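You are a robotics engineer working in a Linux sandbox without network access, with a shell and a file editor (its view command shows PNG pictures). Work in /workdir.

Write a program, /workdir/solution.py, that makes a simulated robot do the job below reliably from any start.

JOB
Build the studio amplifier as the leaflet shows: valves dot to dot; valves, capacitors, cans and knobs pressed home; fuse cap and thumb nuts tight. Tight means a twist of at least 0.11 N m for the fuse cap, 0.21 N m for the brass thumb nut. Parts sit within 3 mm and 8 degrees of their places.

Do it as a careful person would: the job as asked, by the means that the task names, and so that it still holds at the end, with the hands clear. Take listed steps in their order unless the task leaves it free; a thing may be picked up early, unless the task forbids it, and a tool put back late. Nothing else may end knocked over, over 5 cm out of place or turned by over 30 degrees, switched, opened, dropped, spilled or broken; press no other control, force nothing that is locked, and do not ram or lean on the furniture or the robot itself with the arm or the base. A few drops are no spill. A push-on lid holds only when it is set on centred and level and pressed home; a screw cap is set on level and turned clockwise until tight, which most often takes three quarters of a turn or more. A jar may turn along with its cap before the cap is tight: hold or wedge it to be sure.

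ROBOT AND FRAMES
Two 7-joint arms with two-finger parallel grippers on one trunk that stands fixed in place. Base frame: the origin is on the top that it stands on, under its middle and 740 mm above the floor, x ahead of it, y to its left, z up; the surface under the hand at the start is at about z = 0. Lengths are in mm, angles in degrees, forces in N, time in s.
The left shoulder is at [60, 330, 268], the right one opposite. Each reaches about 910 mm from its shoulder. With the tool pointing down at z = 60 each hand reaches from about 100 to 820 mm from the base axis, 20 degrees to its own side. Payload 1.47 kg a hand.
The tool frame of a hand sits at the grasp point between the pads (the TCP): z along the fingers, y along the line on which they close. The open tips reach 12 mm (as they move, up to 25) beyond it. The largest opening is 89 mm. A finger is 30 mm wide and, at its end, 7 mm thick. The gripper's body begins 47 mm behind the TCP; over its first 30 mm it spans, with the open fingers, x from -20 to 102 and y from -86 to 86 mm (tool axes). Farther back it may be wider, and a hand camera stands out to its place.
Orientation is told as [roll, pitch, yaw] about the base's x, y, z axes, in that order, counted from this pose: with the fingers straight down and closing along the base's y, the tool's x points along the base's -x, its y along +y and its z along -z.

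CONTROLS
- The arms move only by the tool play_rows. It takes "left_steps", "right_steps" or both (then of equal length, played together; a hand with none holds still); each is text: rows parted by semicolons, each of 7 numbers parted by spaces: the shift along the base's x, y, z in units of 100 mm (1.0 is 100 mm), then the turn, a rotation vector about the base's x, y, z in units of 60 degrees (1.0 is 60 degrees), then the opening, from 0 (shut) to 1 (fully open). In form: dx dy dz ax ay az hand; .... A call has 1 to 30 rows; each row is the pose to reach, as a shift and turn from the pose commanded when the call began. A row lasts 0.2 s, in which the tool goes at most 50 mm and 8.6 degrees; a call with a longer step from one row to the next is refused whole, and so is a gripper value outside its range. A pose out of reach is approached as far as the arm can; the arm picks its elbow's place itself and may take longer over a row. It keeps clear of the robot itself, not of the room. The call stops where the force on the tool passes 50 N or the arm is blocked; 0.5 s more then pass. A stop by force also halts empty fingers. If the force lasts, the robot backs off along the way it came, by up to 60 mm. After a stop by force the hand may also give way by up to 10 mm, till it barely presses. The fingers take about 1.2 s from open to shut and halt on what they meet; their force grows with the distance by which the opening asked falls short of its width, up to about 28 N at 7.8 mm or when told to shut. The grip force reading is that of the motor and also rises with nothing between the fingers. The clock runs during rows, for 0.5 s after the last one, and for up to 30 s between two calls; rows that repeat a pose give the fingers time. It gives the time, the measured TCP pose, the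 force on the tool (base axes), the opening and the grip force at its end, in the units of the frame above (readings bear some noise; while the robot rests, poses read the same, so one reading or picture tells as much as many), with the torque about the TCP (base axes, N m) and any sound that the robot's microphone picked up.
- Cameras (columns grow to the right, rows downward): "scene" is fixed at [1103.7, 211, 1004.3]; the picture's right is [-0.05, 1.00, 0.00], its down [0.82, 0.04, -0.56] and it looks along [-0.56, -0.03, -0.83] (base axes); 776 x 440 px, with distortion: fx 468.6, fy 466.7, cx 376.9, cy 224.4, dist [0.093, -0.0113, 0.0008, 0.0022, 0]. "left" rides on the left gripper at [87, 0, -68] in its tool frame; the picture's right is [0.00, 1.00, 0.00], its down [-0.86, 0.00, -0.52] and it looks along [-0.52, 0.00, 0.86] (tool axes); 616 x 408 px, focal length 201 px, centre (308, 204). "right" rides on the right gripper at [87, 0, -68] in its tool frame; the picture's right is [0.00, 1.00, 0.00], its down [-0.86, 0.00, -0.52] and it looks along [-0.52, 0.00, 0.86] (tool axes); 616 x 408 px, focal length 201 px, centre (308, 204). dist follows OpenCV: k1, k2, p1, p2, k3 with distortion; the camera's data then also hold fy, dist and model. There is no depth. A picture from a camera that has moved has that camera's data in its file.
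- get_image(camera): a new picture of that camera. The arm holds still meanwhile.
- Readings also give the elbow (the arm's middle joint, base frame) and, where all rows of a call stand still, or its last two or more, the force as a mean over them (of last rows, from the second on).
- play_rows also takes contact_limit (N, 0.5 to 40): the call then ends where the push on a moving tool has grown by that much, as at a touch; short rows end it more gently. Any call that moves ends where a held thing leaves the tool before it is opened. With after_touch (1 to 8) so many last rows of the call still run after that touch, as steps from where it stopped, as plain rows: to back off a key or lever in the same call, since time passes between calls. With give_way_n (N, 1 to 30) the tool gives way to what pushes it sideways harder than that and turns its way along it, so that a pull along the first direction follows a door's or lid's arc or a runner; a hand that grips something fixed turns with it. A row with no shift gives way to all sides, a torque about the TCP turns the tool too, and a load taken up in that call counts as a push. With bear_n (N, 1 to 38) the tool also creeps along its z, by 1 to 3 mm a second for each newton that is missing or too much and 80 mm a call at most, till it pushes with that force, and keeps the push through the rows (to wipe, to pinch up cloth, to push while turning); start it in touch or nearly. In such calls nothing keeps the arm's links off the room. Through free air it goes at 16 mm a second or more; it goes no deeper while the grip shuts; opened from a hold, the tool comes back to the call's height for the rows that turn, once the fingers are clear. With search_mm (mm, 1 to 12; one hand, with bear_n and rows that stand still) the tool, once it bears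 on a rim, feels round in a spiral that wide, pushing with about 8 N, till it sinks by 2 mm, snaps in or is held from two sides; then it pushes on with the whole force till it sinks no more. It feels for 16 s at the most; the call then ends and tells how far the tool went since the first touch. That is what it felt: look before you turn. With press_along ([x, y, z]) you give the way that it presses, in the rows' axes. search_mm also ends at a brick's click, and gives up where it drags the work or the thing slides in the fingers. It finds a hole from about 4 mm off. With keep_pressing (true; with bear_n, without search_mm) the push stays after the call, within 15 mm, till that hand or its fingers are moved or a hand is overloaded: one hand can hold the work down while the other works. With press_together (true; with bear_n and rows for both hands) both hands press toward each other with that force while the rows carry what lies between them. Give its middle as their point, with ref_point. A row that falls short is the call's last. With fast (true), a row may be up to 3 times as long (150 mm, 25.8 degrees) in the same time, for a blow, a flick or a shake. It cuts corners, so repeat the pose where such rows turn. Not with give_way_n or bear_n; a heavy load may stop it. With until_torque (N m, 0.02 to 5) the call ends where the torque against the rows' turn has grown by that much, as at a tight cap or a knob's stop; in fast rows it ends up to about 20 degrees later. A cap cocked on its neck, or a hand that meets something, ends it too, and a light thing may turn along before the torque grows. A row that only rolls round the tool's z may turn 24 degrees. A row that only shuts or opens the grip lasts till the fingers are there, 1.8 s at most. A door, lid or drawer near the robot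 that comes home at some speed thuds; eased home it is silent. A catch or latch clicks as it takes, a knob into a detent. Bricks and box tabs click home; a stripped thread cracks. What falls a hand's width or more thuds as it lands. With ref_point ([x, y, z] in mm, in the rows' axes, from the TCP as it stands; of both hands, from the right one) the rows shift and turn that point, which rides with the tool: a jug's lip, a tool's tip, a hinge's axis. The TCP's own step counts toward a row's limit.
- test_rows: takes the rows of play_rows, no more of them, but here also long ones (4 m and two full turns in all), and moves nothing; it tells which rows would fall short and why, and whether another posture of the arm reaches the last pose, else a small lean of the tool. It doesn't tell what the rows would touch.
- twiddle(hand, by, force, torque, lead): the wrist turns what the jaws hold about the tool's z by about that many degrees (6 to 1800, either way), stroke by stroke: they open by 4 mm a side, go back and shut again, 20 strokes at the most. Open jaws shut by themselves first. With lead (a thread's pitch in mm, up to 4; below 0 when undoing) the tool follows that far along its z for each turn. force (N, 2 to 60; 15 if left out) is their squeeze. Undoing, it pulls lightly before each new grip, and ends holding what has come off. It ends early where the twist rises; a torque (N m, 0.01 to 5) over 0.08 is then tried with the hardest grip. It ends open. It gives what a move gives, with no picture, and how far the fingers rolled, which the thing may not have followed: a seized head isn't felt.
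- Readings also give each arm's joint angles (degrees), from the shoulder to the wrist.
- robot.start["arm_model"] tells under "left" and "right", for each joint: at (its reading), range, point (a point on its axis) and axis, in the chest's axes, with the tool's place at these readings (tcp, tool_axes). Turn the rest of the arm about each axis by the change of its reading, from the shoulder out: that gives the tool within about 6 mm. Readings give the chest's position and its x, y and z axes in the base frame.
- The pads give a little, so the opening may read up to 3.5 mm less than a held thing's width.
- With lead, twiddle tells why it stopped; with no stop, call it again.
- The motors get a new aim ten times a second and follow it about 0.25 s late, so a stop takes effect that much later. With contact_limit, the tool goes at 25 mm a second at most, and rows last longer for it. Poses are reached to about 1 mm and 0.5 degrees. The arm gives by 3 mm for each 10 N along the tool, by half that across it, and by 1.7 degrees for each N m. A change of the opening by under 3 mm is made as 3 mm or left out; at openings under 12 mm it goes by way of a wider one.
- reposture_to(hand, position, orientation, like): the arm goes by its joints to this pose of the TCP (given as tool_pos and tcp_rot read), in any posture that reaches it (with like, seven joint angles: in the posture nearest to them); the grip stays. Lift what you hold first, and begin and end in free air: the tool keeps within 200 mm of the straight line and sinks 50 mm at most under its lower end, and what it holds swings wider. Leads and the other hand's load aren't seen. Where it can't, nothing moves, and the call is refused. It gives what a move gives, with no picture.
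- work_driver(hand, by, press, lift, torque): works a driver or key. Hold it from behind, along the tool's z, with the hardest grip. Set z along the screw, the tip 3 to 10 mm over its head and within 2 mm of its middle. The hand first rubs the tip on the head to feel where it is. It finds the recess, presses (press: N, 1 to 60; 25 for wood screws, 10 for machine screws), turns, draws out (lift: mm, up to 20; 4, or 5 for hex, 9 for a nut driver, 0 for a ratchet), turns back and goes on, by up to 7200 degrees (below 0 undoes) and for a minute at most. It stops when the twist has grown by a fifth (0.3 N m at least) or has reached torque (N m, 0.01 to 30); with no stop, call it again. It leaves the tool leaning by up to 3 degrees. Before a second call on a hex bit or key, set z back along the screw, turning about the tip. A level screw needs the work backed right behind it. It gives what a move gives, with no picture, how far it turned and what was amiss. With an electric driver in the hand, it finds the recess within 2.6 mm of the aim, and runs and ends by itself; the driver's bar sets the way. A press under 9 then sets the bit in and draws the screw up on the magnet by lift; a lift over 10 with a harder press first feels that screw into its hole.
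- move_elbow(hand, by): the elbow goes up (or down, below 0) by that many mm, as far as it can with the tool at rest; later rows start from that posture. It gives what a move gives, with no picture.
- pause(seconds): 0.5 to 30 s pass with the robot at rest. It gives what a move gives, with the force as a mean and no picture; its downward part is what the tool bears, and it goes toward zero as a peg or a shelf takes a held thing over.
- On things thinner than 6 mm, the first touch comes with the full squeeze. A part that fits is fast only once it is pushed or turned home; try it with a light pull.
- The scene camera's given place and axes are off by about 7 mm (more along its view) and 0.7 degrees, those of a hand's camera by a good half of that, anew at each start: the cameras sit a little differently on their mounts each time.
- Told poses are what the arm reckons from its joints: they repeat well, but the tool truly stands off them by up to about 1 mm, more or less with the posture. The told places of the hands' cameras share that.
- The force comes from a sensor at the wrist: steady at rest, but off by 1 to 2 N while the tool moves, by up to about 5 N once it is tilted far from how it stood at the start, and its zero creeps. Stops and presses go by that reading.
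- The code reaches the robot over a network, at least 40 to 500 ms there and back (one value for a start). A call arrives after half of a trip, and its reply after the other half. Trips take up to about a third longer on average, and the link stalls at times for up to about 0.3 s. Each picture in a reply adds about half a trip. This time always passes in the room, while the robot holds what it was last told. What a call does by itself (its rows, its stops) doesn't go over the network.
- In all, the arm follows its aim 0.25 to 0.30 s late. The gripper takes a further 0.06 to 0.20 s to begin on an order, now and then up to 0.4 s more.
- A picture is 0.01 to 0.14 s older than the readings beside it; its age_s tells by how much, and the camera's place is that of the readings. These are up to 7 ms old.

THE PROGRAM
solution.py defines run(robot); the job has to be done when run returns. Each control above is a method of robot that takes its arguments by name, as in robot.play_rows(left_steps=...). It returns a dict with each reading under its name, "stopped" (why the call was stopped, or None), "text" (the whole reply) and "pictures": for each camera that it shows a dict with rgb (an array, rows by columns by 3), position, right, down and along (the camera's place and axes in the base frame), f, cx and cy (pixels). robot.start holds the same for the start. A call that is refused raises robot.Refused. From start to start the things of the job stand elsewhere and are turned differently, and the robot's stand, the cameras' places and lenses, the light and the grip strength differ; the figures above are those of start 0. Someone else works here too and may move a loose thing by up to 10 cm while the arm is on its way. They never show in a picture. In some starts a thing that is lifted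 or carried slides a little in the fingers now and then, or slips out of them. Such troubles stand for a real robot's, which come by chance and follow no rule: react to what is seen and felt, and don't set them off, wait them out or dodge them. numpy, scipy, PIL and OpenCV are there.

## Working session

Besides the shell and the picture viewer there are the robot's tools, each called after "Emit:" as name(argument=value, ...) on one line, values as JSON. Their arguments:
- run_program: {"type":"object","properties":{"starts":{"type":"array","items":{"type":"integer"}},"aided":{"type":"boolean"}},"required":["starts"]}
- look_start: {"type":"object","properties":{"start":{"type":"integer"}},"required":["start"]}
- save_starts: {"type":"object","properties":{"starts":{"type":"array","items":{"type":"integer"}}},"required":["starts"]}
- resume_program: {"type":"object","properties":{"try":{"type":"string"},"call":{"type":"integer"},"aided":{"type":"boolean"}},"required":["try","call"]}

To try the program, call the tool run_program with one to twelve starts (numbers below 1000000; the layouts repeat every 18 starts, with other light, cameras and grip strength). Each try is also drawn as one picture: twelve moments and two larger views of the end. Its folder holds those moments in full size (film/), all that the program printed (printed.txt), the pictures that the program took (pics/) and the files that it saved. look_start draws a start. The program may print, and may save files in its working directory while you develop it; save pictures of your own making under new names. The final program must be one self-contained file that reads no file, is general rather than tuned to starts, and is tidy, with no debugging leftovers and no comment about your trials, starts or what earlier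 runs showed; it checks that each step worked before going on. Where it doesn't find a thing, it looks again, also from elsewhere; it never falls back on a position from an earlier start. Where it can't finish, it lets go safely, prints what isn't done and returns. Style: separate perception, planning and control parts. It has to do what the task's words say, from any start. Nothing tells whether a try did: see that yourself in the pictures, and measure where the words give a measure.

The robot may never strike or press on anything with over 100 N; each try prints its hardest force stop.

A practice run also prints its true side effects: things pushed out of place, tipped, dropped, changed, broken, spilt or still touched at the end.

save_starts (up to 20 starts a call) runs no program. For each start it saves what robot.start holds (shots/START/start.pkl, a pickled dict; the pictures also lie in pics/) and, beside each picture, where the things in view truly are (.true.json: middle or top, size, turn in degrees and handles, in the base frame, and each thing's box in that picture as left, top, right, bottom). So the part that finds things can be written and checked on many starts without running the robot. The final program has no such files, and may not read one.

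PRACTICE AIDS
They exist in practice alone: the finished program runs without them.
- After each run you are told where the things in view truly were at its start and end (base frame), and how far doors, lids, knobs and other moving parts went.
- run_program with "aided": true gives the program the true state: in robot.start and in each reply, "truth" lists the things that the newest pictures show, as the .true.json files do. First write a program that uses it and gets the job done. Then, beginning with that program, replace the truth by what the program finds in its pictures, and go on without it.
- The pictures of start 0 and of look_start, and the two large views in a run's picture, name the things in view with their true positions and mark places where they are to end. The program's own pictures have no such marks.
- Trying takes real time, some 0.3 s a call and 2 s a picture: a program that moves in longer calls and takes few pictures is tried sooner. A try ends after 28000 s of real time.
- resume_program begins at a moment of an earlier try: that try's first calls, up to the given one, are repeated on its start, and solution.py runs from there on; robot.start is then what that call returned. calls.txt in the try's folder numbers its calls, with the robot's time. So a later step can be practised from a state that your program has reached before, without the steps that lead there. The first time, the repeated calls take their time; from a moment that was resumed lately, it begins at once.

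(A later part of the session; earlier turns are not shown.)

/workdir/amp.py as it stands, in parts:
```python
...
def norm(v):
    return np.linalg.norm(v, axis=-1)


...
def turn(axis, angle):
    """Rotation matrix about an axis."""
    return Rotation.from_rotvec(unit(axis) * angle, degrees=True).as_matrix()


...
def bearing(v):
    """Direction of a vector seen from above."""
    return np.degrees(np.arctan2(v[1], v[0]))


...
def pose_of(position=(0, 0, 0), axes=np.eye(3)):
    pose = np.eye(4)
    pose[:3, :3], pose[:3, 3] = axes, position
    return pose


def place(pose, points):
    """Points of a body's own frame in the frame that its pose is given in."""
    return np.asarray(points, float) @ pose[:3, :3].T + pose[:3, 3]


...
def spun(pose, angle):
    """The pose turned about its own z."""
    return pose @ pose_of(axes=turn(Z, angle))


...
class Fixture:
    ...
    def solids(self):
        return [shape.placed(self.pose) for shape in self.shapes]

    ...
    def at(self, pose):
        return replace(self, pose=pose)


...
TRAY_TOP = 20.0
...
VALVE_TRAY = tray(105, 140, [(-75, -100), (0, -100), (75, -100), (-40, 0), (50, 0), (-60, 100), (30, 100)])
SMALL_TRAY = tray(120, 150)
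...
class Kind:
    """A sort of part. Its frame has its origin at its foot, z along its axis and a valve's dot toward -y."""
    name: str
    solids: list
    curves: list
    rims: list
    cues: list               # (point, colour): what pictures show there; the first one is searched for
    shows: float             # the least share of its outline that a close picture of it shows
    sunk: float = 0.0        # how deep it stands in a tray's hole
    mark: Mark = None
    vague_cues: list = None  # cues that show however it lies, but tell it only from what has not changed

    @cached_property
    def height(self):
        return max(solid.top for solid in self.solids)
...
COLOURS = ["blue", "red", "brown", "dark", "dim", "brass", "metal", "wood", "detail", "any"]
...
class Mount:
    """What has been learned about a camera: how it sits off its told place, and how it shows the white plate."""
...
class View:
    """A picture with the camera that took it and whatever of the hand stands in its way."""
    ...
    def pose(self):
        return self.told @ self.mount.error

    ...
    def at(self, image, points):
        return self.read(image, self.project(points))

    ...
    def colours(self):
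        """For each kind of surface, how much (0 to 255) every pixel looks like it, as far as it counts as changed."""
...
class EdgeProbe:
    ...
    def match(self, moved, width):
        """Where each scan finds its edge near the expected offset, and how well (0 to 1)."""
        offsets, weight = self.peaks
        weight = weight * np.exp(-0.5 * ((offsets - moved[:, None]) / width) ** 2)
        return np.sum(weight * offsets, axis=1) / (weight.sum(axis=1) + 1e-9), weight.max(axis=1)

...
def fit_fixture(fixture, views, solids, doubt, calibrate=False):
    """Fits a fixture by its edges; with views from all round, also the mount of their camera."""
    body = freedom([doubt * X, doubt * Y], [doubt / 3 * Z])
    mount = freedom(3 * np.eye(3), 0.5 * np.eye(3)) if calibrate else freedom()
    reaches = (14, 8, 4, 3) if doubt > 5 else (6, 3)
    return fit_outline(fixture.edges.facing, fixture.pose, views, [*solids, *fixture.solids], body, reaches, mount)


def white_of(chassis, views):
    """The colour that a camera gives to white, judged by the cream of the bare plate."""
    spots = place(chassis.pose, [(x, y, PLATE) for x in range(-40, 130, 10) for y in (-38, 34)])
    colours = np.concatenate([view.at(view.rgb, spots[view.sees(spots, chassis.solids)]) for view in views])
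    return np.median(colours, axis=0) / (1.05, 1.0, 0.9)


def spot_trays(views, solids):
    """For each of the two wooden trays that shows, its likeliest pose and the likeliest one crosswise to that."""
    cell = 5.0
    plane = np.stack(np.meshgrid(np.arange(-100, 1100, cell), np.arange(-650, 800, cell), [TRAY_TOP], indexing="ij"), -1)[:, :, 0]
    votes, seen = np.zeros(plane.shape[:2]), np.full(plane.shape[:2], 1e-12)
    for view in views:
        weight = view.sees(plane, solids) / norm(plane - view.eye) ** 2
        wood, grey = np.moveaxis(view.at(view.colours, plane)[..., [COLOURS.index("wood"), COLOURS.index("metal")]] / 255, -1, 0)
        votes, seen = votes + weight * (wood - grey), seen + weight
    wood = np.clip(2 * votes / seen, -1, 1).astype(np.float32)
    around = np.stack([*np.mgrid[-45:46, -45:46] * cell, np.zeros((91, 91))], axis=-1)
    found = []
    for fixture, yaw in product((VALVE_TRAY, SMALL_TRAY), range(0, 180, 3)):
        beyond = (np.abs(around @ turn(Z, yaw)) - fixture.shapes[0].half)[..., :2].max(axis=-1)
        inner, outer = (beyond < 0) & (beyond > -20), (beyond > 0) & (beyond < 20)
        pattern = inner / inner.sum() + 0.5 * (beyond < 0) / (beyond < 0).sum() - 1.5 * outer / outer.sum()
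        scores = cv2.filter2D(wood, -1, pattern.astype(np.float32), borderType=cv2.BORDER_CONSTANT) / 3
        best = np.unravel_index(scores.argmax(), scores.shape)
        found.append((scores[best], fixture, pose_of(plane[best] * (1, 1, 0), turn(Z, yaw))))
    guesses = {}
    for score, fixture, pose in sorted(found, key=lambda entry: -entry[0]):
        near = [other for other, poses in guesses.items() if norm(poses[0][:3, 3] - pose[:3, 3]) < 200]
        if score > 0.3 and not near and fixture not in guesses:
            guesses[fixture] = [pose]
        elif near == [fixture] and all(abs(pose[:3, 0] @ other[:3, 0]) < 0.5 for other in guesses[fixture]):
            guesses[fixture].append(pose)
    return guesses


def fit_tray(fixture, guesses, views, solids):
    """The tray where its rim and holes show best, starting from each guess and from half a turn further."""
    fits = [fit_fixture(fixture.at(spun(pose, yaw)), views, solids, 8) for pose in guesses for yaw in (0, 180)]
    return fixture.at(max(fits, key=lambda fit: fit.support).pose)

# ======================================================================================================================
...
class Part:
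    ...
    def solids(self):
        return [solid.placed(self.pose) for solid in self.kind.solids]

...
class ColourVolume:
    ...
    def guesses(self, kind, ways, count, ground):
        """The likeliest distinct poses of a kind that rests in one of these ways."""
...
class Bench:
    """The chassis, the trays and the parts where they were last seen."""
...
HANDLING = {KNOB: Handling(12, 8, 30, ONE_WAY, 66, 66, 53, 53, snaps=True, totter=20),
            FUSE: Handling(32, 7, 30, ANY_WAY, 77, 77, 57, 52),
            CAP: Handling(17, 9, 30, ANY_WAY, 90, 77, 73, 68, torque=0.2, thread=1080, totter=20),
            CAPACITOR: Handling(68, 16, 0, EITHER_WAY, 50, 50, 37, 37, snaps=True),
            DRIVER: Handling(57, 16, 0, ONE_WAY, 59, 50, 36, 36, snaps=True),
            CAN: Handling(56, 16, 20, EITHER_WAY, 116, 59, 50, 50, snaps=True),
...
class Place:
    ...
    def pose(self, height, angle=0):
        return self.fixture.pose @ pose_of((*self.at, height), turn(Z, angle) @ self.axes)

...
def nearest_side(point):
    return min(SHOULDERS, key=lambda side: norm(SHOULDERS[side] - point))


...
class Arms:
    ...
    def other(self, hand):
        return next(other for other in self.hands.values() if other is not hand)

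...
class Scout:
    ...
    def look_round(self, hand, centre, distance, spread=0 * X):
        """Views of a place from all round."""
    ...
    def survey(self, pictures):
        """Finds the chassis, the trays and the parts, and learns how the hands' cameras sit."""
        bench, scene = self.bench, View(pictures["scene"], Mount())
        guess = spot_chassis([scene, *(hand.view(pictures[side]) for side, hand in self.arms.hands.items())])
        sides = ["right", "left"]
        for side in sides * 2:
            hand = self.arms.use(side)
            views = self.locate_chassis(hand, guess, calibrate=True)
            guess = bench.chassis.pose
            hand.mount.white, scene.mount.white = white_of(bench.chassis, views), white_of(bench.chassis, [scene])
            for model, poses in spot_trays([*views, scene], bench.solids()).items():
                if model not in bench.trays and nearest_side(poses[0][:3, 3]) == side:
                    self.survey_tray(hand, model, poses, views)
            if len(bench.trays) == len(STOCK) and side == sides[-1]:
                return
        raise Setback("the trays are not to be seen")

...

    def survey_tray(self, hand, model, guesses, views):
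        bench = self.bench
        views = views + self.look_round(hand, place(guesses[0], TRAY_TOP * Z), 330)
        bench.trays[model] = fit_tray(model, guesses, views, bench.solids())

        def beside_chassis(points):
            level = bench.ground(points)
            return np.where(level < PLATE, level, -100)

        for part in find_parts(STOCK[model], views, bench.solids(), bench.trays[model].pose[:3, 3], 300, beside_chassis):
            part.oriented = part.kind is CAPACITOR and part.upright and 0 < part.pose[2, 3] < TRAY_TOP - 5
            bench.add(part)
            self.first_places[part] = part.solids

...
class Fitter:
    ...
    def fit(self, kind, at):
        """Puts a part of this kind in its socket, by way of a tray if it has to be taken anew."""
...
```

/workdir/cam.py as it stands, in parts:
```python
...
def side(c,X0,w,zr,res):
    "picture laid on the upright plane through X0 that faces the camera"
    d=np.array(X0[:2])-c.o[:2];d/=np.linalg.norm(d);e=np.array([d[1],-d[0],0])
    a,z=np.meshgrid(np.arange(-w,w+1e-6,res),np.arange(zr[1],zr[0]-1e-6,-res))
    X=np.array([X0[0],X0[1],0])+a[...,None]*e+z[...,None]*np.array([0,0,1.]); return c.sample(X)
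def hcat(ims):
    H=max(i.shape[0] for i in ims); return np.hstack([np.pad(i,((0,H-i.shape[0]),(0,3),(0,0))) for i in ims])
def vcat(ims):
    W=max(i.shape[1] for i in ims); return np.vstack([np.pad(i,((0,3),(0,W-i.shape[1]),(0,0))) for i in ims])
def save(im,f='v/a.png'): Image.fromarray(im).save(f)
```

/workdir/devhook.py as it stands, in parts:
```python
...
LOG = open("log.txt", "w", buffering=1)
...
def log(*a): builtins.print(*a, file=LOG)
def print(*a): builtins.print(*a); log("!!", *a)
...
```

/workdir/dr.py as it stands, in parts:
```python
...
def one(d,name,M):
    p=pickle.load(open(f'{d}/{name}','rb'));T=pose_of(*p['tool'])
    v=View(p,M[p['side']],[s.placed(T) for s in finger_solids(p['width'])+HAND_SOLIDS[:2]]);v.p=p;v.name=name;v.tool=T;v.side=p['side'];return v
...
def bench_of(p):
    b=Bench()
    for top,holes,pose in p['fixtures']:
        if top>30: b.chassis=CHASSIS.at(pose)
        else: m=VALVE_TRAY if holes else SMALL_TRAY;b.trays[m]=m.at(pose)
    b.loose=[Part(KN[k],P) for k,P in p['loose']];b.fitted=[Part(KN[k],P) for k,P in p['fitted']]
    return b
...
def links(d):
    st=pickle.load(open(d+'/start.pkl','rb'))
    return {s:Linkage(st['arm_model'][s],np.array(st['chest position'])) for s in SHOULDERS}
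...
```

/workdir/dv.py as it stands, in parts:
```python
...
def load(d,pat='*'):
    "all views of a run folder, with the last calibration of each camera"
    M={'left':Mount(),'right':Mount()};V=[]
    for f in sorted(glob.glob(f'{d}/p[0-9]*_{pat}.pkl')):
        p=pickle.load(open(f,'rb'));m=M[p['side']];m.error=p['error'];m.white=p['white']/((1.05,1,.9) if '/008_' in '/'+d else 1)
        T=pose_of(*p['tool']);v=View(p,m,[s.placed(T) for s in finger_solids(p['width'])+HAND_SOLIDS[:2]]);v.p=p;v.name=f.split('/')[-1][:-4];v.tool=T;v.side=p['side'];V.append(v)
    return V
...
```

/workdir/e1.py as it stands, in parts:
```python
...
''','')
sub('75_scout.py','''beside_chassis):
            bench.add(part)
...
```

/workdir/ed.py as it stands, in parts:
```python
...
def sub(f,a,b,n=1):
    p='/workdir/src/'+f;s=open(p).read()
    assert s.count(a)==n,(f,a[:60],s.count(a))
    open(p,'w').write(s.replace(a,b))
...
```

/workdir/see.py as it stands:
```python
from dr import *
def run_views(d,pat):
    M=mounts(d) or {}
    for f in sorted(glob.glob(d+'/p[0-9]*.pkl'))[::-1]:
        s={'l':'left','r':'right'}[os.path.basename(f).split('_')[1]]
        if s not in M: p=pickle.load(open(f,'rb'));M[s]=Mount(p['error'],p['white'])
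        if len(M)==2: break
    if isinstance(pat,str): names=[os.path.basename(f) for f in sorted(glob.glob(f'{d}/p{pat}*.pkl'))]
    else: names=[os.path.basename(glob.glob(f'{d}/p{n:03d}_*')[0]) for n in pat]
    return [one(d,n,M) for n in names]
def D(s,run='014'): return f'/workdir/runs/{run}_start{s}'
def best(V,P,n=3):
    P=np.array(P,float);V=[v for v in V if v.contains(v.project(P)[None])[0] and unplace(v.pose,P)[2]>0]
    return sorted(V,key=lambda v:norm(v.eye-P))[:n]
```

```bash
cd /workdir; cat dv.py | head -60; cat > t.py <<'EOF'
from see import *
d=D(112,'015')
st=pickle.load(open(d+'/start.pkl','rb'))
V=run_views(d,range(13,18));V2=run_views(d,range(18,23))
p=V2[0].p;b=bench_of(p)
scene=View(st['pictures']['scene'],Mount());scene.mount.white=white_of(b.chassis,[scene])
print(V[0].mount.white,scene.mount.white,b.trays.keys())
G=spot_trays([*V,scene],b.solids())
for m,P in G.items(): print(len(m.holes),[np.r_[q[:2,3],bearing(q[:3,0])].round() for q in P])
for q in G[SMALL_TRAY]+[pose_of((631.5,346.5,0),turn(Z,47))]:
    for y in(0,180):
        f=fit_fixture(SMALL_TRAY.at(spun(q,y)),V+V2,b.solids(),8);print(f.support,f.count,f.pose[:2,3],bearing(f.pose[:3,0]))
w=lambda v:np.dstack([v.colours[...,COLOURS.index('wood')],v.colours[...,COLOURS.index('metal')],0*v.colours[...,0]])
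save(vcat([hcat([v.rgb,w(v)]) for v in (scene,V[0],V[1])]))
EOF
export OMP_NUM_THREADS=1 OPENBLAS_NUM_THREADS=1; python3 t.py
```

```text
from amp import *
STAND=MAST+COLUMNS
import pickle,glob,time,json,sys
from cam import hcat,vcat,save,grid
np.set_printoptions(precision=2,suppress=True,linewidth=170)
def oldview(f,mount):
    p=pickle.load(open(f,'rb'));T=pose_of(*p['tool'])
    v=View(p,mount,[s.placed(T) for s in finger_solids(p['width'])+HAND_SOLIDS[:2]]);v.p=p;return v
def desc(T): return np.r_[T[:3,3],bearing(T[:3,0]),angle_between(T[:3,2],Z)]
def load(d,pat='*'):
    "all views of a run folder, with the last calibration of each camera"
    M={'left':Mount(),'right':Mount()};V=[]
    for f in sorted(glob.glob(f'{d}/p[0-9]*_{pat}.pkl')):
        p=pickle.load(open(f,'rb'));m=M[p['side']];m.error=p['error'];m.white=p['white']/((1.05,1,.9) if '/008_' in '/'+d else 1)
        T=pose_of(*p['tool']);v=View(p,m,[s.placed(T) for s in finger_solids(p['width'])+HAND_SOLIDS[:2]]);v.p=p;v.name=f.split('/')[-1][:-4];v.tool=T;v.side=p['side'];V.append(v)
    return V
def truth_of(v): return v.p['truth'] or []
def crop(v,P,half_mm,size=220):
    c=v.project(np.array(P,float));d=unplace(v.pose,P)[2];h=half_mm*v.focal/d;s=size/(2*h)
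    M=np.array([[s,0,size/2-s*c[0]],[0,s,size/2-s*c[1]]])
    return cv2.warpAffine(v.rgb,M,(size,size),flags=cv2.INTER_CUBIC),M
def dots(im,M,px,col=(0,255,0)):
    for p in px@M[:,:2].T+M[:,2]:
        x,y=int(round(p[0])),int(round(p[1]))
        if 0<=x<im.shape[1]-1 and 0<=y<im.shape[0]-1: im[y:y+2,x:x+2]=col
    return im
def target_of(v):
    "truth thing that a close-up was aimed at"
    tag=v.name.split('_')[2];c=[t for t in truth_of(v) if t['name'].replace(' ','')==tag]
    if not c: return None
    return min(c,key=lambda t:min(angle_between(np.array(t['centre'])-v.eye,v.pose[:3,2])*2,norm((np.array(t['centre'])-v.tool[:3,3])[:2])))
RUNS=sorted(glob.glob('/workdir/runs/008_*'))
KINDS={'can capacitor':CAPACITOR,'driver valve':DRIVER,'rectifier valve':RECTIFIER,'output valve':OUTPUT,'fluted knob':KNOB,'fuse cap':CAP,'shield can':CAN,'cartridge fuse':FUSE,'valve guard':GUARD,'nut':NUT}
def upright_pose(t): return pose_of((*t['centre'][:2],t['foot_top_z'][0]),turn(Z,t['yaw']))
def overlay(v,K,P,half=None,size=260,col=(0,255,0)):
    im,M=crop(v,place(P,(0,0,K.height/2)),half or max(K.height*.55,K.solids[0].half[0]*1.1)+10,size)
    return dots(im,M,v.project(place(P,K.outline(unplace(P,v.eye)).points)),col)
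def with_nuts(tr):
    t=[t for t in tr if t['name']=='fuse cap'][0];T=pose_of(t['centre'],turn(Z,t['yaw']))
    return tr+[dict(name='nut',centre=place(T,q),yaw=t['yaw'],tilt=0,foot_top_z=[20,36],size=[28,28,16]) for q in((-160,70,-5),(-80,70,-5))]
[205.71 193.   191.11] [213.33 199.   197.78] dict_keys([Fixture(shapes=[Solid(pose=array([[ 1.,  0.,  0.,  0.],
       [ 0.,  1.,  0.,  0.],
       [ 0.,  0.,  1., 10.],
       [ 0.,  0.,  0.,  1.]]), half=array([105., 140.,  10.]), rounding=0.0)], edges=Edges(points=array([[ 105.  , -137.  ,   20.  ],
       [ 105.  , -131.  ,   20.  ],
       [ 105.  , -125.  ,   20.  ],
       ...,
       [  37.04,   94.39,   20.  ],
       [  38.11,   96.1 ,   20.  ],
       [  38.77,   98.  ,   20.  ]], shape=(360, 3)), tangents=array([[ 0.  ,  1.  ,  0.  ],
       [ 0.  ,  1.  ,  0.  ],
       [ 0.  ,  1.  ,  0.  ],
       ...,
       [ 0.62,  0.78, -0.  ],
       [ 0.43,  0.9 , -0.  ],
       [ 0.22,  0.97, -0.  ]], shape=(360, 3)), faces=array([[[0., 0., 1.],
        [1., 0., 0.]],

       [[0., 0., 1.],
        [1., 0., 0.]],

       [[0., 0., 1.],
        [1., 0., 0.]],

       ...,

       [[0., 0., 1.],
        [0., 0., 1.]],

       [[0., 0., 1.],
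        [0., 0., 1.]],

       [[0., 0., 1.],
        [0., 0., 1.]]], shape=(360, 2, 3)), brighter=array([[ 0.  ,  0.  ,  0.  ],
       [ 0.  ,  0.  ,  0.  ],
       [ 0.  ,  0.  ,  0.  ],
       ...,
       [ 0.78, -0.62,  0.  ],
       [ 0.9 , -0.43,  0.  ],
       [ 0.97, -0.22,  0.  ]], shape=(360, 3))), holes=[(-75, -100), (0, -100), (75, -100), (-40, 0), (50, 0), (-60, 100), (30, 100)], pose=None)])
7 [array([ 195., -130.,   45.])]
0 [array([640., 310., 135.]), array([655., 325.,  24.])]
0.44816264527341015 1030 [633.81 306.02] 136.94560206297993
0.44816115783544785 1030 [633.81 306.02] -43.05442882900002
0.08212301596376297 1211 [643.31 327.1 ] 19.039369340004786
0.08120890471227189 1216 [643.78 326.8 ] -160.98905238088975
0.5685865895612475 1277 [631.79 348.16] 46.94135124813362
0.568699843502371 1277 [631.79 348.16] -133.06134133457536
```

View /workdir/v/a.png

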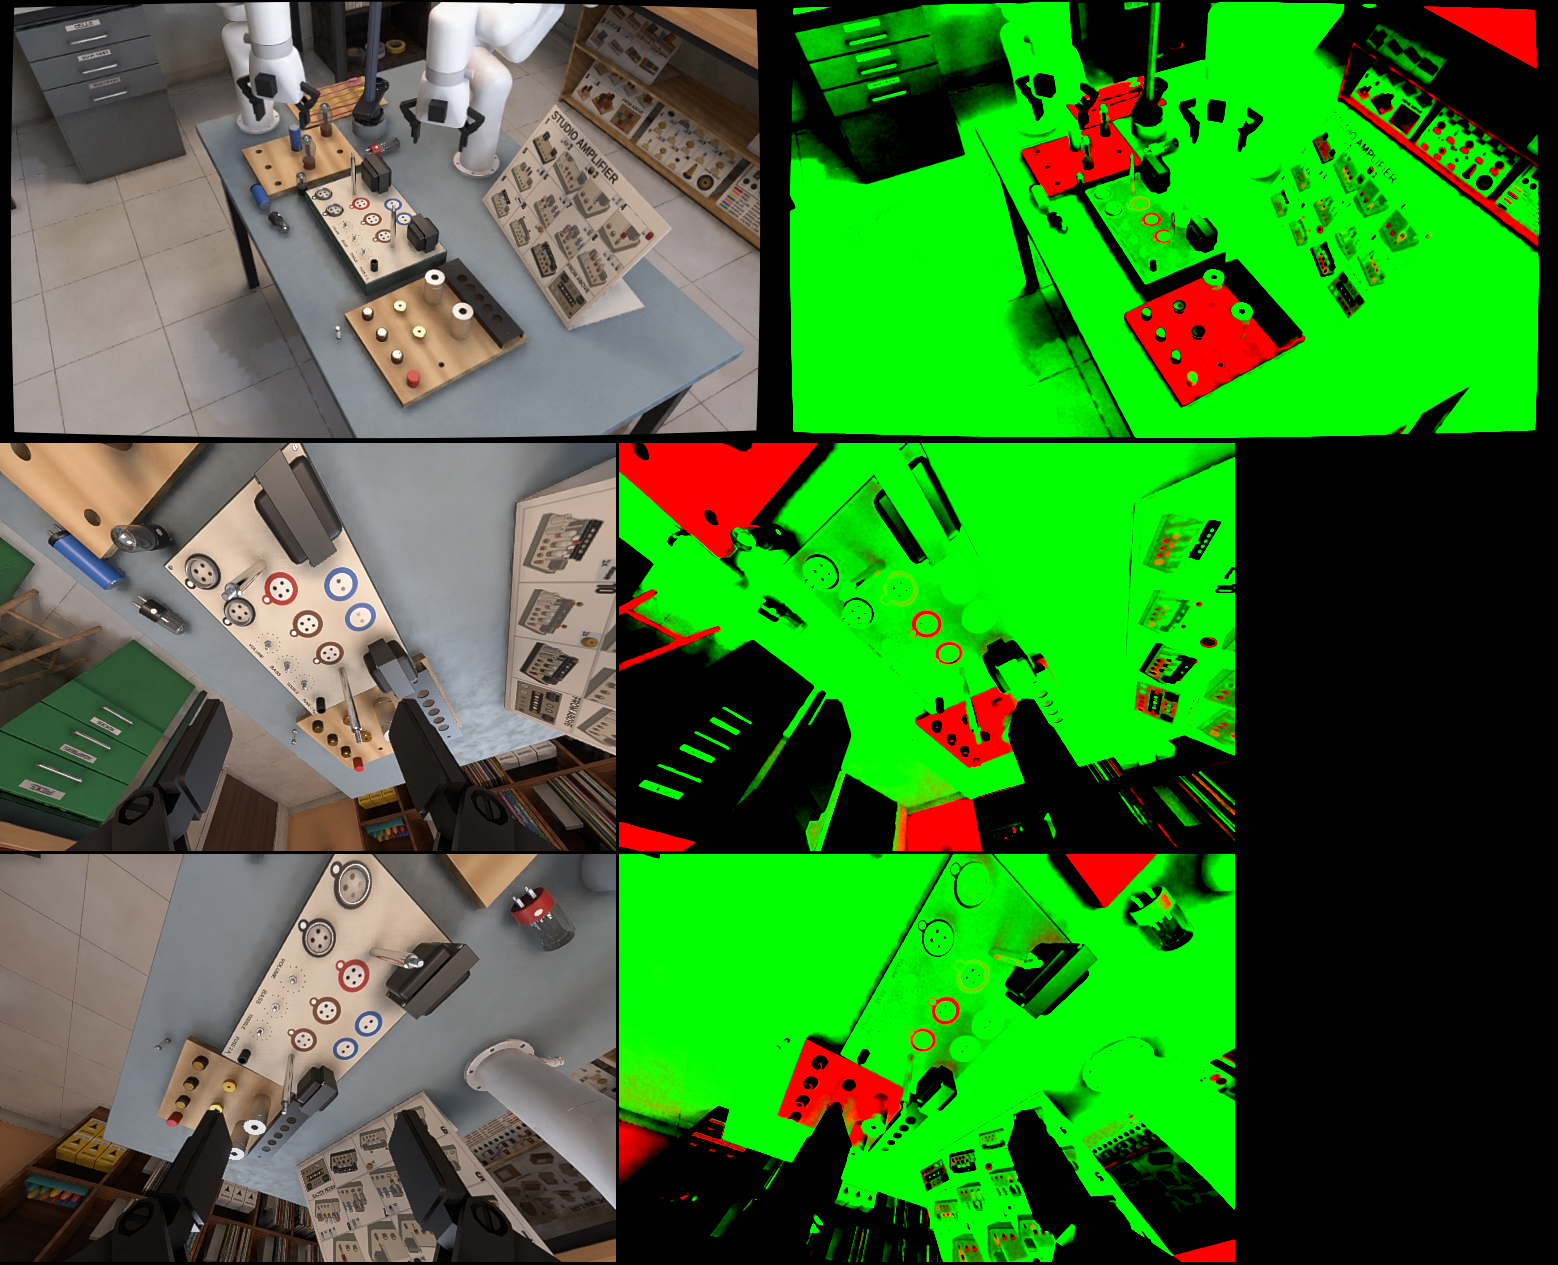

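```bash
cd /workdir; cat > e.py <<'EOF'
from ed import *
sub('40_views.py','''    """For each of the two wooden trays that shows, its likeliest pose and the likeliest one crosswise to that."""''','''    """A rough pose for each of the two wooden trays that shows."""''')
sub('40_views.py','''        near = [other for other, poses in guesses.items() if norm(poses[0][:3, 3] - pose[:3, 3]) < 200]
        if score > 0.3 and not near and fixture not in guesses:
            guesses[fixture] = [pose]
        elif near == [fixture] and all(abs(pose[:3, 0] @ other[:3, 0]) < 0.5 for other in guesses[fixture]):
            guesses[fixture].append(pose)
    return guesses
''','''        if score > 0.3 and all(norm(other[:3, 3] - pose[:3, 3]) > 200 for other in guesses.values()):
            guesses.setdefault(fixture, pose)
    return guesses
''')
sub('40_views.py','''def fit_tray(fixture, guesses, views, solids):
    """The tray where its rim and holes show best, starting from each guess and from half a turn further."""
    fits = [fit_fixture(fixture.at(spun(pose, yaw)), views, solids, 8) for pose in guesses for yaw in (0, 180)]
    return fixture.at(max(fits, key=lambda fit: fit.support).pose)
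''','''def fit_tray(fixture, guess, views, solids):
    """The tray where its rim and holes show best. What lies on it may hide a strip, so it is also tried crosswise
    from each corner."""
    def best(poses):
        fits = [fit_fixture(fixture.at(pose), views, solids, 8) for pose in poses]
        return max(fits, key=lambda fit: fit.support).pose

    pose, half = best(spun(guess, yaw) for yaw in (0, -8, 8)), fixture.shapes[0].half
    crosswise = [spun(pose @ pose_of((half[1] - half[0]) * np.r_[corner, 0]), 90) for corner in product((-1, 1), repeat=2)]
    return fixture.at(best(spun(pose, yaw) for pose in (pose, *crosswise) for yaw in (0, 180)))
''')
sub('75_scout.py','''            for model, poses in spot_trays([*views, scene], bench.solids()).items():
                if model not in bench.trays and nearest_side(poses[0][:3, 3]) == side:
                    self.survey_tray(hand, model, poses, views)''','''            for model, pose in spot_trays([*views, scene], bench.solids()).items():
                if model not in bench.trays and nearest_side(pose[:3, 3]) == side:
                    self.survey_tray(hand, model, pose, views)''')
sub('75_scout.py','''    def survey_tray(self, hand, model, guesses, views):
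        bench = self.bench
        views = views + self.look_round(hand, place(guesses[0], TRAY_TOP * Z), 330)
        bench.trays[model] = fit_tray(model, guesses, views, bench.solids())
''','''    def survey_tray(self, hand, model, guess, views):
        bench = self.bench
        views = views + self.look_round(hand, place(guess, TRAY_TOP * Z), 330)
        bench.trays[model] = fit_tray(model, guess, views, bench.solids())
''')
EOF
python3 e.py; ./mk.sh; cat two.sh
cat > trr.py <<'EOF'
"tray regression"
from see import *
import amp
DD=[d for d in sorted(glob.glob('/workdir/runs/01[02345]_*')) if len(glob.glob(d+'/p[0-9]*.pkl'))>30 and os.path.exists(d+'/start.pkl')]
DD=[d for d in DD if not sys.argv[3:] or d.split('start')[-1] in sys.argv[3:]]
FF=amp.fit_fixture;LOG=[]
def ff(*a,**k): r=FF(*a,**k);LOG.append(r);return r
amp.fit_fixture=ff
for d in DD[int(sys.argv[1])::int(sys.argv[2])]:
    fs=sorted(glob.glob(d+'/p[0-9]*.pkl'));M={};t=time.time()
    for f in fs:
        s={'l':'left','r':'right'}[os.path.basename(f).split('_')[1]]
        if s not in M and 'survey' not in f: p=pickle.load(open(f,'rb'));M[s]=Mount(p['error'],p['white'])
    if len(M)<2: continue
    ref=bench_of(pickle.load(open([f for f in fs if 'survey' not in f][0],'rb')));b=Bench();b.chassis=ref.chassis;out=[]
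    st=pickle.load(open(d+'/start.pkl','rb'));scene=View(st['pictures']['scene'],Mount());scene.mount.white=white_of(b.chassis,[scene])
    for side,m in(('right',VALVE_TRAY),('left',SMALL_TRAY)):
        V=[one(d,os.path.basename(f),M) for f in fs if f'_{side[0]}_survey' in f][1:]
        G=spot_trays([*V[:5],scene],b.solids())
        if m not in G: out.append('NOGUESS');b.trays[m]=ref.trays[m];continue
        LOG.clear();T=b.trays[m]=fit_tray(m,G[m],V,b.solids());R=ref.trays[m].pose
        ya=lambda A:(bearing(A[:3,0])-bearing(R[:3,0])+90)%180-90
        top=max(f.support for f in LOG);sec=max(f.support for f in LOG if norm(f.pose[:2,3]-T.pose[:2,3])>10 or (m.holes and f.pose[:3,0]@T.pose[:3,0]<0))
        out.append(f"guess {norm(G[m][:2,3]-R[:2,3]):3.0f},{ya(G[m]):3.0f} fit {norm(T.pose[:2,3]-R[:2,3]):4.1f},{ya(T.pose):4.1f} {top:.2f}/{sec:.2f} |")
    print(d[-12:],*out,f'{time.time()-t:.0f}s',flush=True)
EOF
time ./two.sh trr.py
```

```text
#!/bin/bash
export OMP_NUM_THREADS=1 OPENBLAS_NUM_THREADS=1
f=$1; shift
python3 $f 0 2 "$@" > o0.txt 2>&1 &
python3 $f 1 2 "$@" > o1.txt 2>&1; wait; cat o0.txt o1.txt | sort -k2,2 -s
/010_start54 guess   3,  0 fit  0.0,-0.0 0.55/0.42 | guess  10,  2 fit  0.0,-0.0 0.59/0.44 | 6s
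/010_start56 guess   4,  0 fit  0.0, 0.0 0.52/0.40 | guess   1,  1 fit  0.0, 0.0 0.63/0.45 | 6s
/010_start58 guess   2,  0 fit  0.0, 0.0 0.61/0.42 | guess   5,  1 fit  0.0,-0.0 0.56/0.45 | 6s
/010_start60 guess   2, -0 fit  0.0, 0.0 0.55/0.41 | guess   6, -0 fit  0.0, 0.0 0.57/0.42 | 6s
/010_start62 guess   3,  0 fit  0.0,-0.0 0.46/0.37 | guess  37,-90 fit  0.0, 0.0 0.63/0.46 | 6s
/010_start64 guess   1, -2 fit  0.0, 0.0 0.62/0.43 | guess   3,  1 fit  0.0,-0.0 0.59/0.43 | 6s
/012_start66 guess   5, -1 fit  0.0, 0.0 0.45/0.37 | guess   3,  1 fit  0.0, 0.0 0.62/0.46 | 6s
/012_start68 guess   4, -1 fit  0.0, 0.0 0.47/0.36 | guess   5, -1 fit  0.0, 0.0 0.63/0.53 | 6s
/012_start70 guess   8,  0 fit  0.0,-0.0 0.50/0.38 | guess   4,  1 fit  0.0, 0.0 0.54/0.43 | 6s
/012_start72 guess   3,  0 fit  0.0,-0.0 0.51/0.40 | guess   3, -1 fit  0.0, 0.0 0.58/0.41 | 6s
/012_start74 guess   6,  0 fit  0.0, 0.0 0.43/0.34 | guess  34,-89 fit  0.0,-0.0 0.54/0.43 | 6s
/012_start76 guess   1,  0 fit  0.0,-0.0 0.63/0.43 | guess  38,-89 fit  0.0,-0.0 0.56/0.44 | 6s
/013_start78 guess   0, -0 fit  0.0,-0.0 0.55/0.41 | guess   3, -1 fit  0.0, 0.0 0.62/0.45 | 6s
/013_start80 guess   3,  0 fit  0.0, 0.0 0.52/0.41 | guess  37,-87 fit  0.0,-0.0 0.58/0.48 | 6s
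/013_start84 guess   2, -1 fit  0.0,-0.0 0.48/0.38 | guess  38,-89 fit  0.0, 0.0 0.57/0.45 | 6s
/013_start86 guess   1, -1 fit  0.0,-0.0 0.57/0.43 | guess  37, 89 fit  0.0,-0.0 0.63/0.47 | 6s
/013_start89 guess   3,  0 fit  0.0,-0.0 0.45/0.37 | guess   3, -1 fit  0.0, 0.0 0.59/0.44 | 6s
014_start101 guess   6,  0 fit  0.0, 0.0 0.45/0.36 | guess  43,-89 fit  0.0, 0.0 0.58/0.44 | 6s
/014_start91 guess   2,  1 fit  0.0,-0.0 0.59/0.40 | guess   2, -1 fit  0.0,-0.0 0.61/0.45 | 6s
/014_start93 guess   1,  1 fit  0.0,-0.0 0.61/0.45 | guess   3,  0 fit  0.0, 0.0 0.60/0.46 | 7s
/014_start95 guess   0,  2 fit  0.0,-0.0 0.56/0.44 | guess   3, -1 fit  0.0, 0.0 0.59/0.45 | 7s
/014_start97 guess   3,  0 fit  0.0, 0.0 0.52/0.43 | guess   2,  2 fit  0.0,-0.0 0.61/0.44 | 7s
/014_start99 guess   1, -0 fit  0.0,-0.0 0.60/0.42 | guess  37,-89 fit  0.0, 0.0 0.62/0.45 | 6s
015_start103 guess   5, -2 fit  0.0, 0.0 0.59/0.43 | guess   3,  1 fit  0.0,-0.0 0.54/0.44 | 6s
015_start105 guess   2,  0 fit  0.0, 0.0 0.52/0.42 | guess   3, -1 fit  0.0, 0.0 0.58/0.43 | 7s
015_start107 guess   2, -0 fit  0.0, 0.0 0.52/0.41 | guess  37, 89 fit  0.0, 0.0 0.56/0.43 | 7s
015_start109 guess   3,  1 fit  0.0,-0.0 0.53/0.37 | guess   3,  2 fit  0.0,-0.0 0.63/0.46 | 7s
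015_start111 guess   2,  1 fit  0.0,-0.0 0.65/0.47 | guess   1,  0 fit  0.0,-0.0 0.52/0.46 | 7s
015_start113 guess   2,  1 fit  0.0, 0.0 0.56/0.43 | guess   2, -1 fit  0.0,-0.0 0.63/0.47 | 6s
/010_start55 guess   4,  1 fit  0.0, 0.0 0.57/0.40 | guess   4, -1 fit  0.0, 0.0 0.56/0.44 | 6s
/010_start57 guess   1,  1 fit  0.0, 0.0 0.60/0.42 | guess  37,-90 fit  0.0, 0.0 0.59/0.47 | 6s
/010_start59 guess   2,  1 fit  0.0,-0.0 0.56/0.42 | guess   3, -1 fit  0.0, 0.0 0.62/0.46 | 6s
/010_start61 guess   3,  0 fit  0.0, 0.0 0.52/0.42 | guess   2, -1 fit  0.0, 0.0 0.57/0.39 | 6s
/010_start63 guess   1, -0 fit  0.0, 0.0 0.60/0.42 | guess   4, -2 fit  0.0, 0.0 0.61/0.44 | 6s
/010_start65 guess   3, -0 fit  0.0, 0.0 0.51/0.41 | guess   2,  1 fit  0.0,-0.0 0.65/0.45 | 6s
/012_start67 guess   2,  1 fit  0.0,-0.0 0.52/0.38 | guess   2,  1 fit  0.0,-0.0 0.56/0.43 | 6s
/012_start69 guess   3,  0 fit  0.0, 0.0 0.45/0.38 | guess  37,-88 fit  0.0,-0.0 0.56/0.41 | 6s
/012_start71 guess   5, -0 fit  0.0, 0.0 0.49/0.40 | guess  33,-88 fit  0.0,-0.0 0.60/0.45 | 6s
/012_start73 guess   3,  0 fit  0.0,-0.0 0.65/0.45 | guess   5,  2 fit  0.0, 0.0 0.58/0.45 | 6s
/012_start75 guess   5,  1 fit  0.0, 0.0 0.50/0.38 | guess   3,  0 fit  0.0,-0.0 0.62/0.48 | 6s
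/012_start77 guess   1,  2 fit  0.0,-0.0 0.52/0.41 | guess   2, -1 fit  0.0,-0.0 0.65/0.48 | 6s
/013_start79 guess   4,  0 fit  0.0,-0.0 0.52/0.43 | guess   5,  1 fit  0.0,-0.0 0.56/0.42 | 6s
/013_start82 guess   1, -2 fit  0.0, 0.0 0.63/0.43 | guess   2,  1 fit  0.0, 0.0 0.44/0.39 | 6s
/013_start85 guess   2,  1 fit  0.0,-0.0 0.52/0.39 | guess   7,  1 fit  0.0,-0.0 0.63/0.49 | 6s
/013_start88 guess   9, -3 fit  0.0, 0.0 0.55/0.40 | guess  38,-89 fit  0.0,-0.0 0.61/0.49 | 6s
014_start100 guess   5, -1 fit  0.0,-0.0 0.58/0.40 | guess   2,  0 fit  0.0,-0.0 0.56/0.43 | 6s
/014_start90 guess   5, -0 fit  0.0,-0.0 0.62/0.46 | guess   4, -1 fit  0.0, 0.0 0.60/0.43 | 6s
/014_start92 guess   3,  0 fit  0.0,-0.0 0.55/0.41 | guess  40,-88 fit  0.0, 0.0 0.53/0.43 | 7s
/014_start94 guess   1,  0 fit  0.0, 0.0 0.52/0.36 | guess   3,  1 fit  0.0,-0.0 0.54/0.44 | 6s
/014_start96 guess   1, -0 fit  0.0, 0.0 0.58/0.44 | guess   4, -1 fit  0.0,-0.0 0.53/0.42 | 7s
/014_start98 guess   3,  0 fit  0.0,-0.0 0.42/0.34 | guess  39,-90 fit  0.0, 0.0 0.63/0.47 | 6s
015_start102 guess   2,  2 fit  0.0,-0.0 0.50/0.39 | guess  38,-89 fit  0.0,-0.0 0.59/0.45 | 6s
015_start104 guess   1, -1 fit  0.0, 0.0 0.56/0.42 | guess   4, -1 fit  0.0, 0.0 0.58/0.45 | 7s
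015_start106 guess   9, -0 fit  0.0, 0.0 0.57/0.43 | guess  39,-89 fit  0.0,-0.0 0.60/0.45 | 7s
015_start108 guess   8,  0 fit  0.0,-0.0 0.57/0.42 | guess   4, -1 fit  0.0, 0.0 0.52/0.40 | 7s
015_start110 guess   3, -0 fit  0.0,-0.0 0.56/0.43 | guess   3,  1 fit  0.0, 0.0 0.61/0.44 | 7s
015_start112 guess   1,  0 fit  0.0, 0.0 0.61/0.42 | guess   7, -2 fit 42.2,90.0 0.57/0.45 | 6s
real	3m1.079s
user	5m51.135s
sys	0m0.859s
```

```bash
cd /workdir; cat > t.py <<'EOF'
import glob,re,collections,numpy as np
from amp import *
K={k.name:k for k in HANDLING}
S=collections.defaultdict(list)
for f in glob.glob('runs/01[245]_*/log.txt'):
    for l in open(f):
        m=re.match(r'(EXAMINE|CONFIRM|LOAD) (.*?) (True|False) ([0-9.]+)',l)
        if m: S[m[1],m[2]].append((float(m[4]),m[3][0],f.split('/')[1].replace('_start',':')))
for k in sorted(S):
    v=sorted(S[k]);print(k,'thr',K[k[1]].shows,'n',len(v),'med',v[len(v)//2][0],'F',sum(x[1]=='F' for x in v),'lowT',[x[0] for x in v if x[1]=='T'][:4],'hiF',[(x[0],x[2]) for x in v if x[1]=='F'][-3:])
EOF
python3 t.py
```

```text
('CONFIRM', 'capacitor') thr 0.36 n 88 med 0.67 F 0 lowT [0.33, 0.38, 0.42, 0.42] hiF []
('CONFIRM', 'driver valve') thr 0.25 n 64 med 0.51 F 0 lowT [0.31, 0.37, 0.4, 0.42] hiF []
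('CONFIRM', 'fuse') thr 0.24 n 61 med 0.34 F 0 lowT [0.24, 0.27, 0.27, 0.27] hiF []
('CONFIRM', 'fuse cap') thr 0.36 n 39 med 0.6 F 0 lowT [0.49, 0.51, 0.52, 0.54] hiF []
('CONFIRM', 'knob') thr 0.38 n 111 med 0.64 F 1 lowT [0.33, 0.33, 0.33, 0.33] hiF [(0.19, '014:96')]
('CONFIRM', 'output valve') thr 0.23 n 51 med 0.44 F 0 lowT [0.34, 0.35, 0.36, 0.36] hiF []
('CONFIRM', 'rectifier valve') thr 0.23 n 29 med 0.46 F 1 lowT [0.33, 0.35, 0.37, 0.39] hiF [(0.0, '014:97')]
('CONFIRM', 'shield can') thr 0.31 n 58 med 0.6 F 0 lowT [0.39, 0.41, 0.43, 0.46] hiF []
('CONFIRM', 'thumb nut') thr 0.22 n 54 med 0.57 F 0 lowT [0.45, 0.45, 0.49, 0.49] hiF []
('CONFIRM', 'valve guard') thr 0.4 n 21 med 0.75 F 0 lowT [0.63, 0.66, 0.68, 0.69] hiF []
('EXAMINE', 'capacitor') thr 0.36 n 57 med 0.56 F 4 lowT [0.36, 0.45, 0.47, 0.48] hiF [(0.17, '015:103'), (0.19, '015:103'), (0.28, '012:74')]
('EXAMINE', 'driver valve') thr 0.25 n 75 med 0.47 F 12 lowT [0.33, 0.33, 0.35, 0.36] hiF [(0.24, '014:99'), (0.24, '014:99'), (0.25, '014:99')]
('EXAMINE', 'fuse') thr 0.24 n 36 med 0.45 F 4 lowT [0.3, 0.31, 0.32, 0.32] hiF [(0.14, '014:93'), (0.18, '014:93'), (0.23, '014:93')]
('EXAMINE', 'fuse cap') thr 0.36 n 11 med 0.65 F 0 lowT [0.44, 0.59, 0.64, 0.65] hiF []
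('EXAMINE', 'knob') thr 0.38 n 120 med 0.6 F 8 lowT [0.41, 0.42, 0.44, 0.45] hiF [(0.16, '015:102'), (0.22, '014:100'), (0.24, '014:90')]
('EXAMINE', 'output valve') thr 0.23 n 77 med 0.43 F 27 lowT [0.26, 0.3, 0.32, 0.33] hiF [(0.17, '014:95'), (0.2, '012:68'), (0.21, '012:68')]
('EXAMINE', 'rectifier valve') thr 0.23 n 38 med 0.45 F 1 lowT [0.31, 0.34, 0.35, 0.36] hiF [(0.02, '014:97')]
('EXAMINE', 'shield can') thr 0.31 n 60 med 0.16 F 49 lowT [0.34, 0.5, 0.51, 0.51] hiF [(0.23, '012:67'), (0.23, '012:67'), (0.23, '014:95')]
('EXAMINE', 'thumb nut') thr 0.22 n 8 med 0.46 F 1 lowT [0.42, 0.43, 0.44, 0.46] hiF [(0.01, '012:71')]
('EXAMINE', 'valve guard') thr 0.4 n 9 med 0.31 F 8 lowT [0.48] hiF [(0.33, '015:112'), (0.33, '015:112'), (0.34, '015:112')]
('LOAD', 'capacitor') thr 0.36 n 148 med 0.63 F 0 lowT [0.28, 0.3, 0.31, 0.33] hiF []
('LOAD', 'driver valve') thr 0.25 n 141 med 0.41 F 0 lowT [0.26, 0.26, 0.31, 0.31] hiF []
('LOAD', 'fuse') thr 0.24 n 97 med 0.53 F 0 lowT [0.33, 0.35, 0.36, 0.37] hiF []
('LOAD', 'fuse cap') thr 0.36 n 64 med 0.62 F 0 lowT [0.45, 0.48, 0.49, 0.5] hiF []
('LOAD', 'knob') thr 0.38 n 222 med 0.69 F 1 lowT [0.23, 0.23, 0.26, 0.28] hiF [(0.23, '014:90')]
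('LOAD', 'output valve') thr 0.23 n 116 med 0.41 F 2 lowT [0.14, 0.15, 0.15, 0.15] hiF [(0.12, '012:68'), (0.13, '012:68')]
('LOAD', 'rectifier valve') thr 0.23 n 56 med 0.38 F 0 lowT [0.29, 0.3, 0.3, 0.31] hiF []
('LOAD', 'shield can') thr 0.31 n 116 med 0.64 F 0 lowT [0.49, 0.49, 0.53, 0.55] hiF []
('LOAD', 'thumb nut') thr 0.22 n 113 med 0.67 F 0 lowT [0.51, 0.51, 0.53, 0.54] hiF []
('LOAD', 'valve guard') thr 0.4 n 42 med 0.72 F 0 lowT [0.48, 0.54, 0.55, 0.61] hiF []
```

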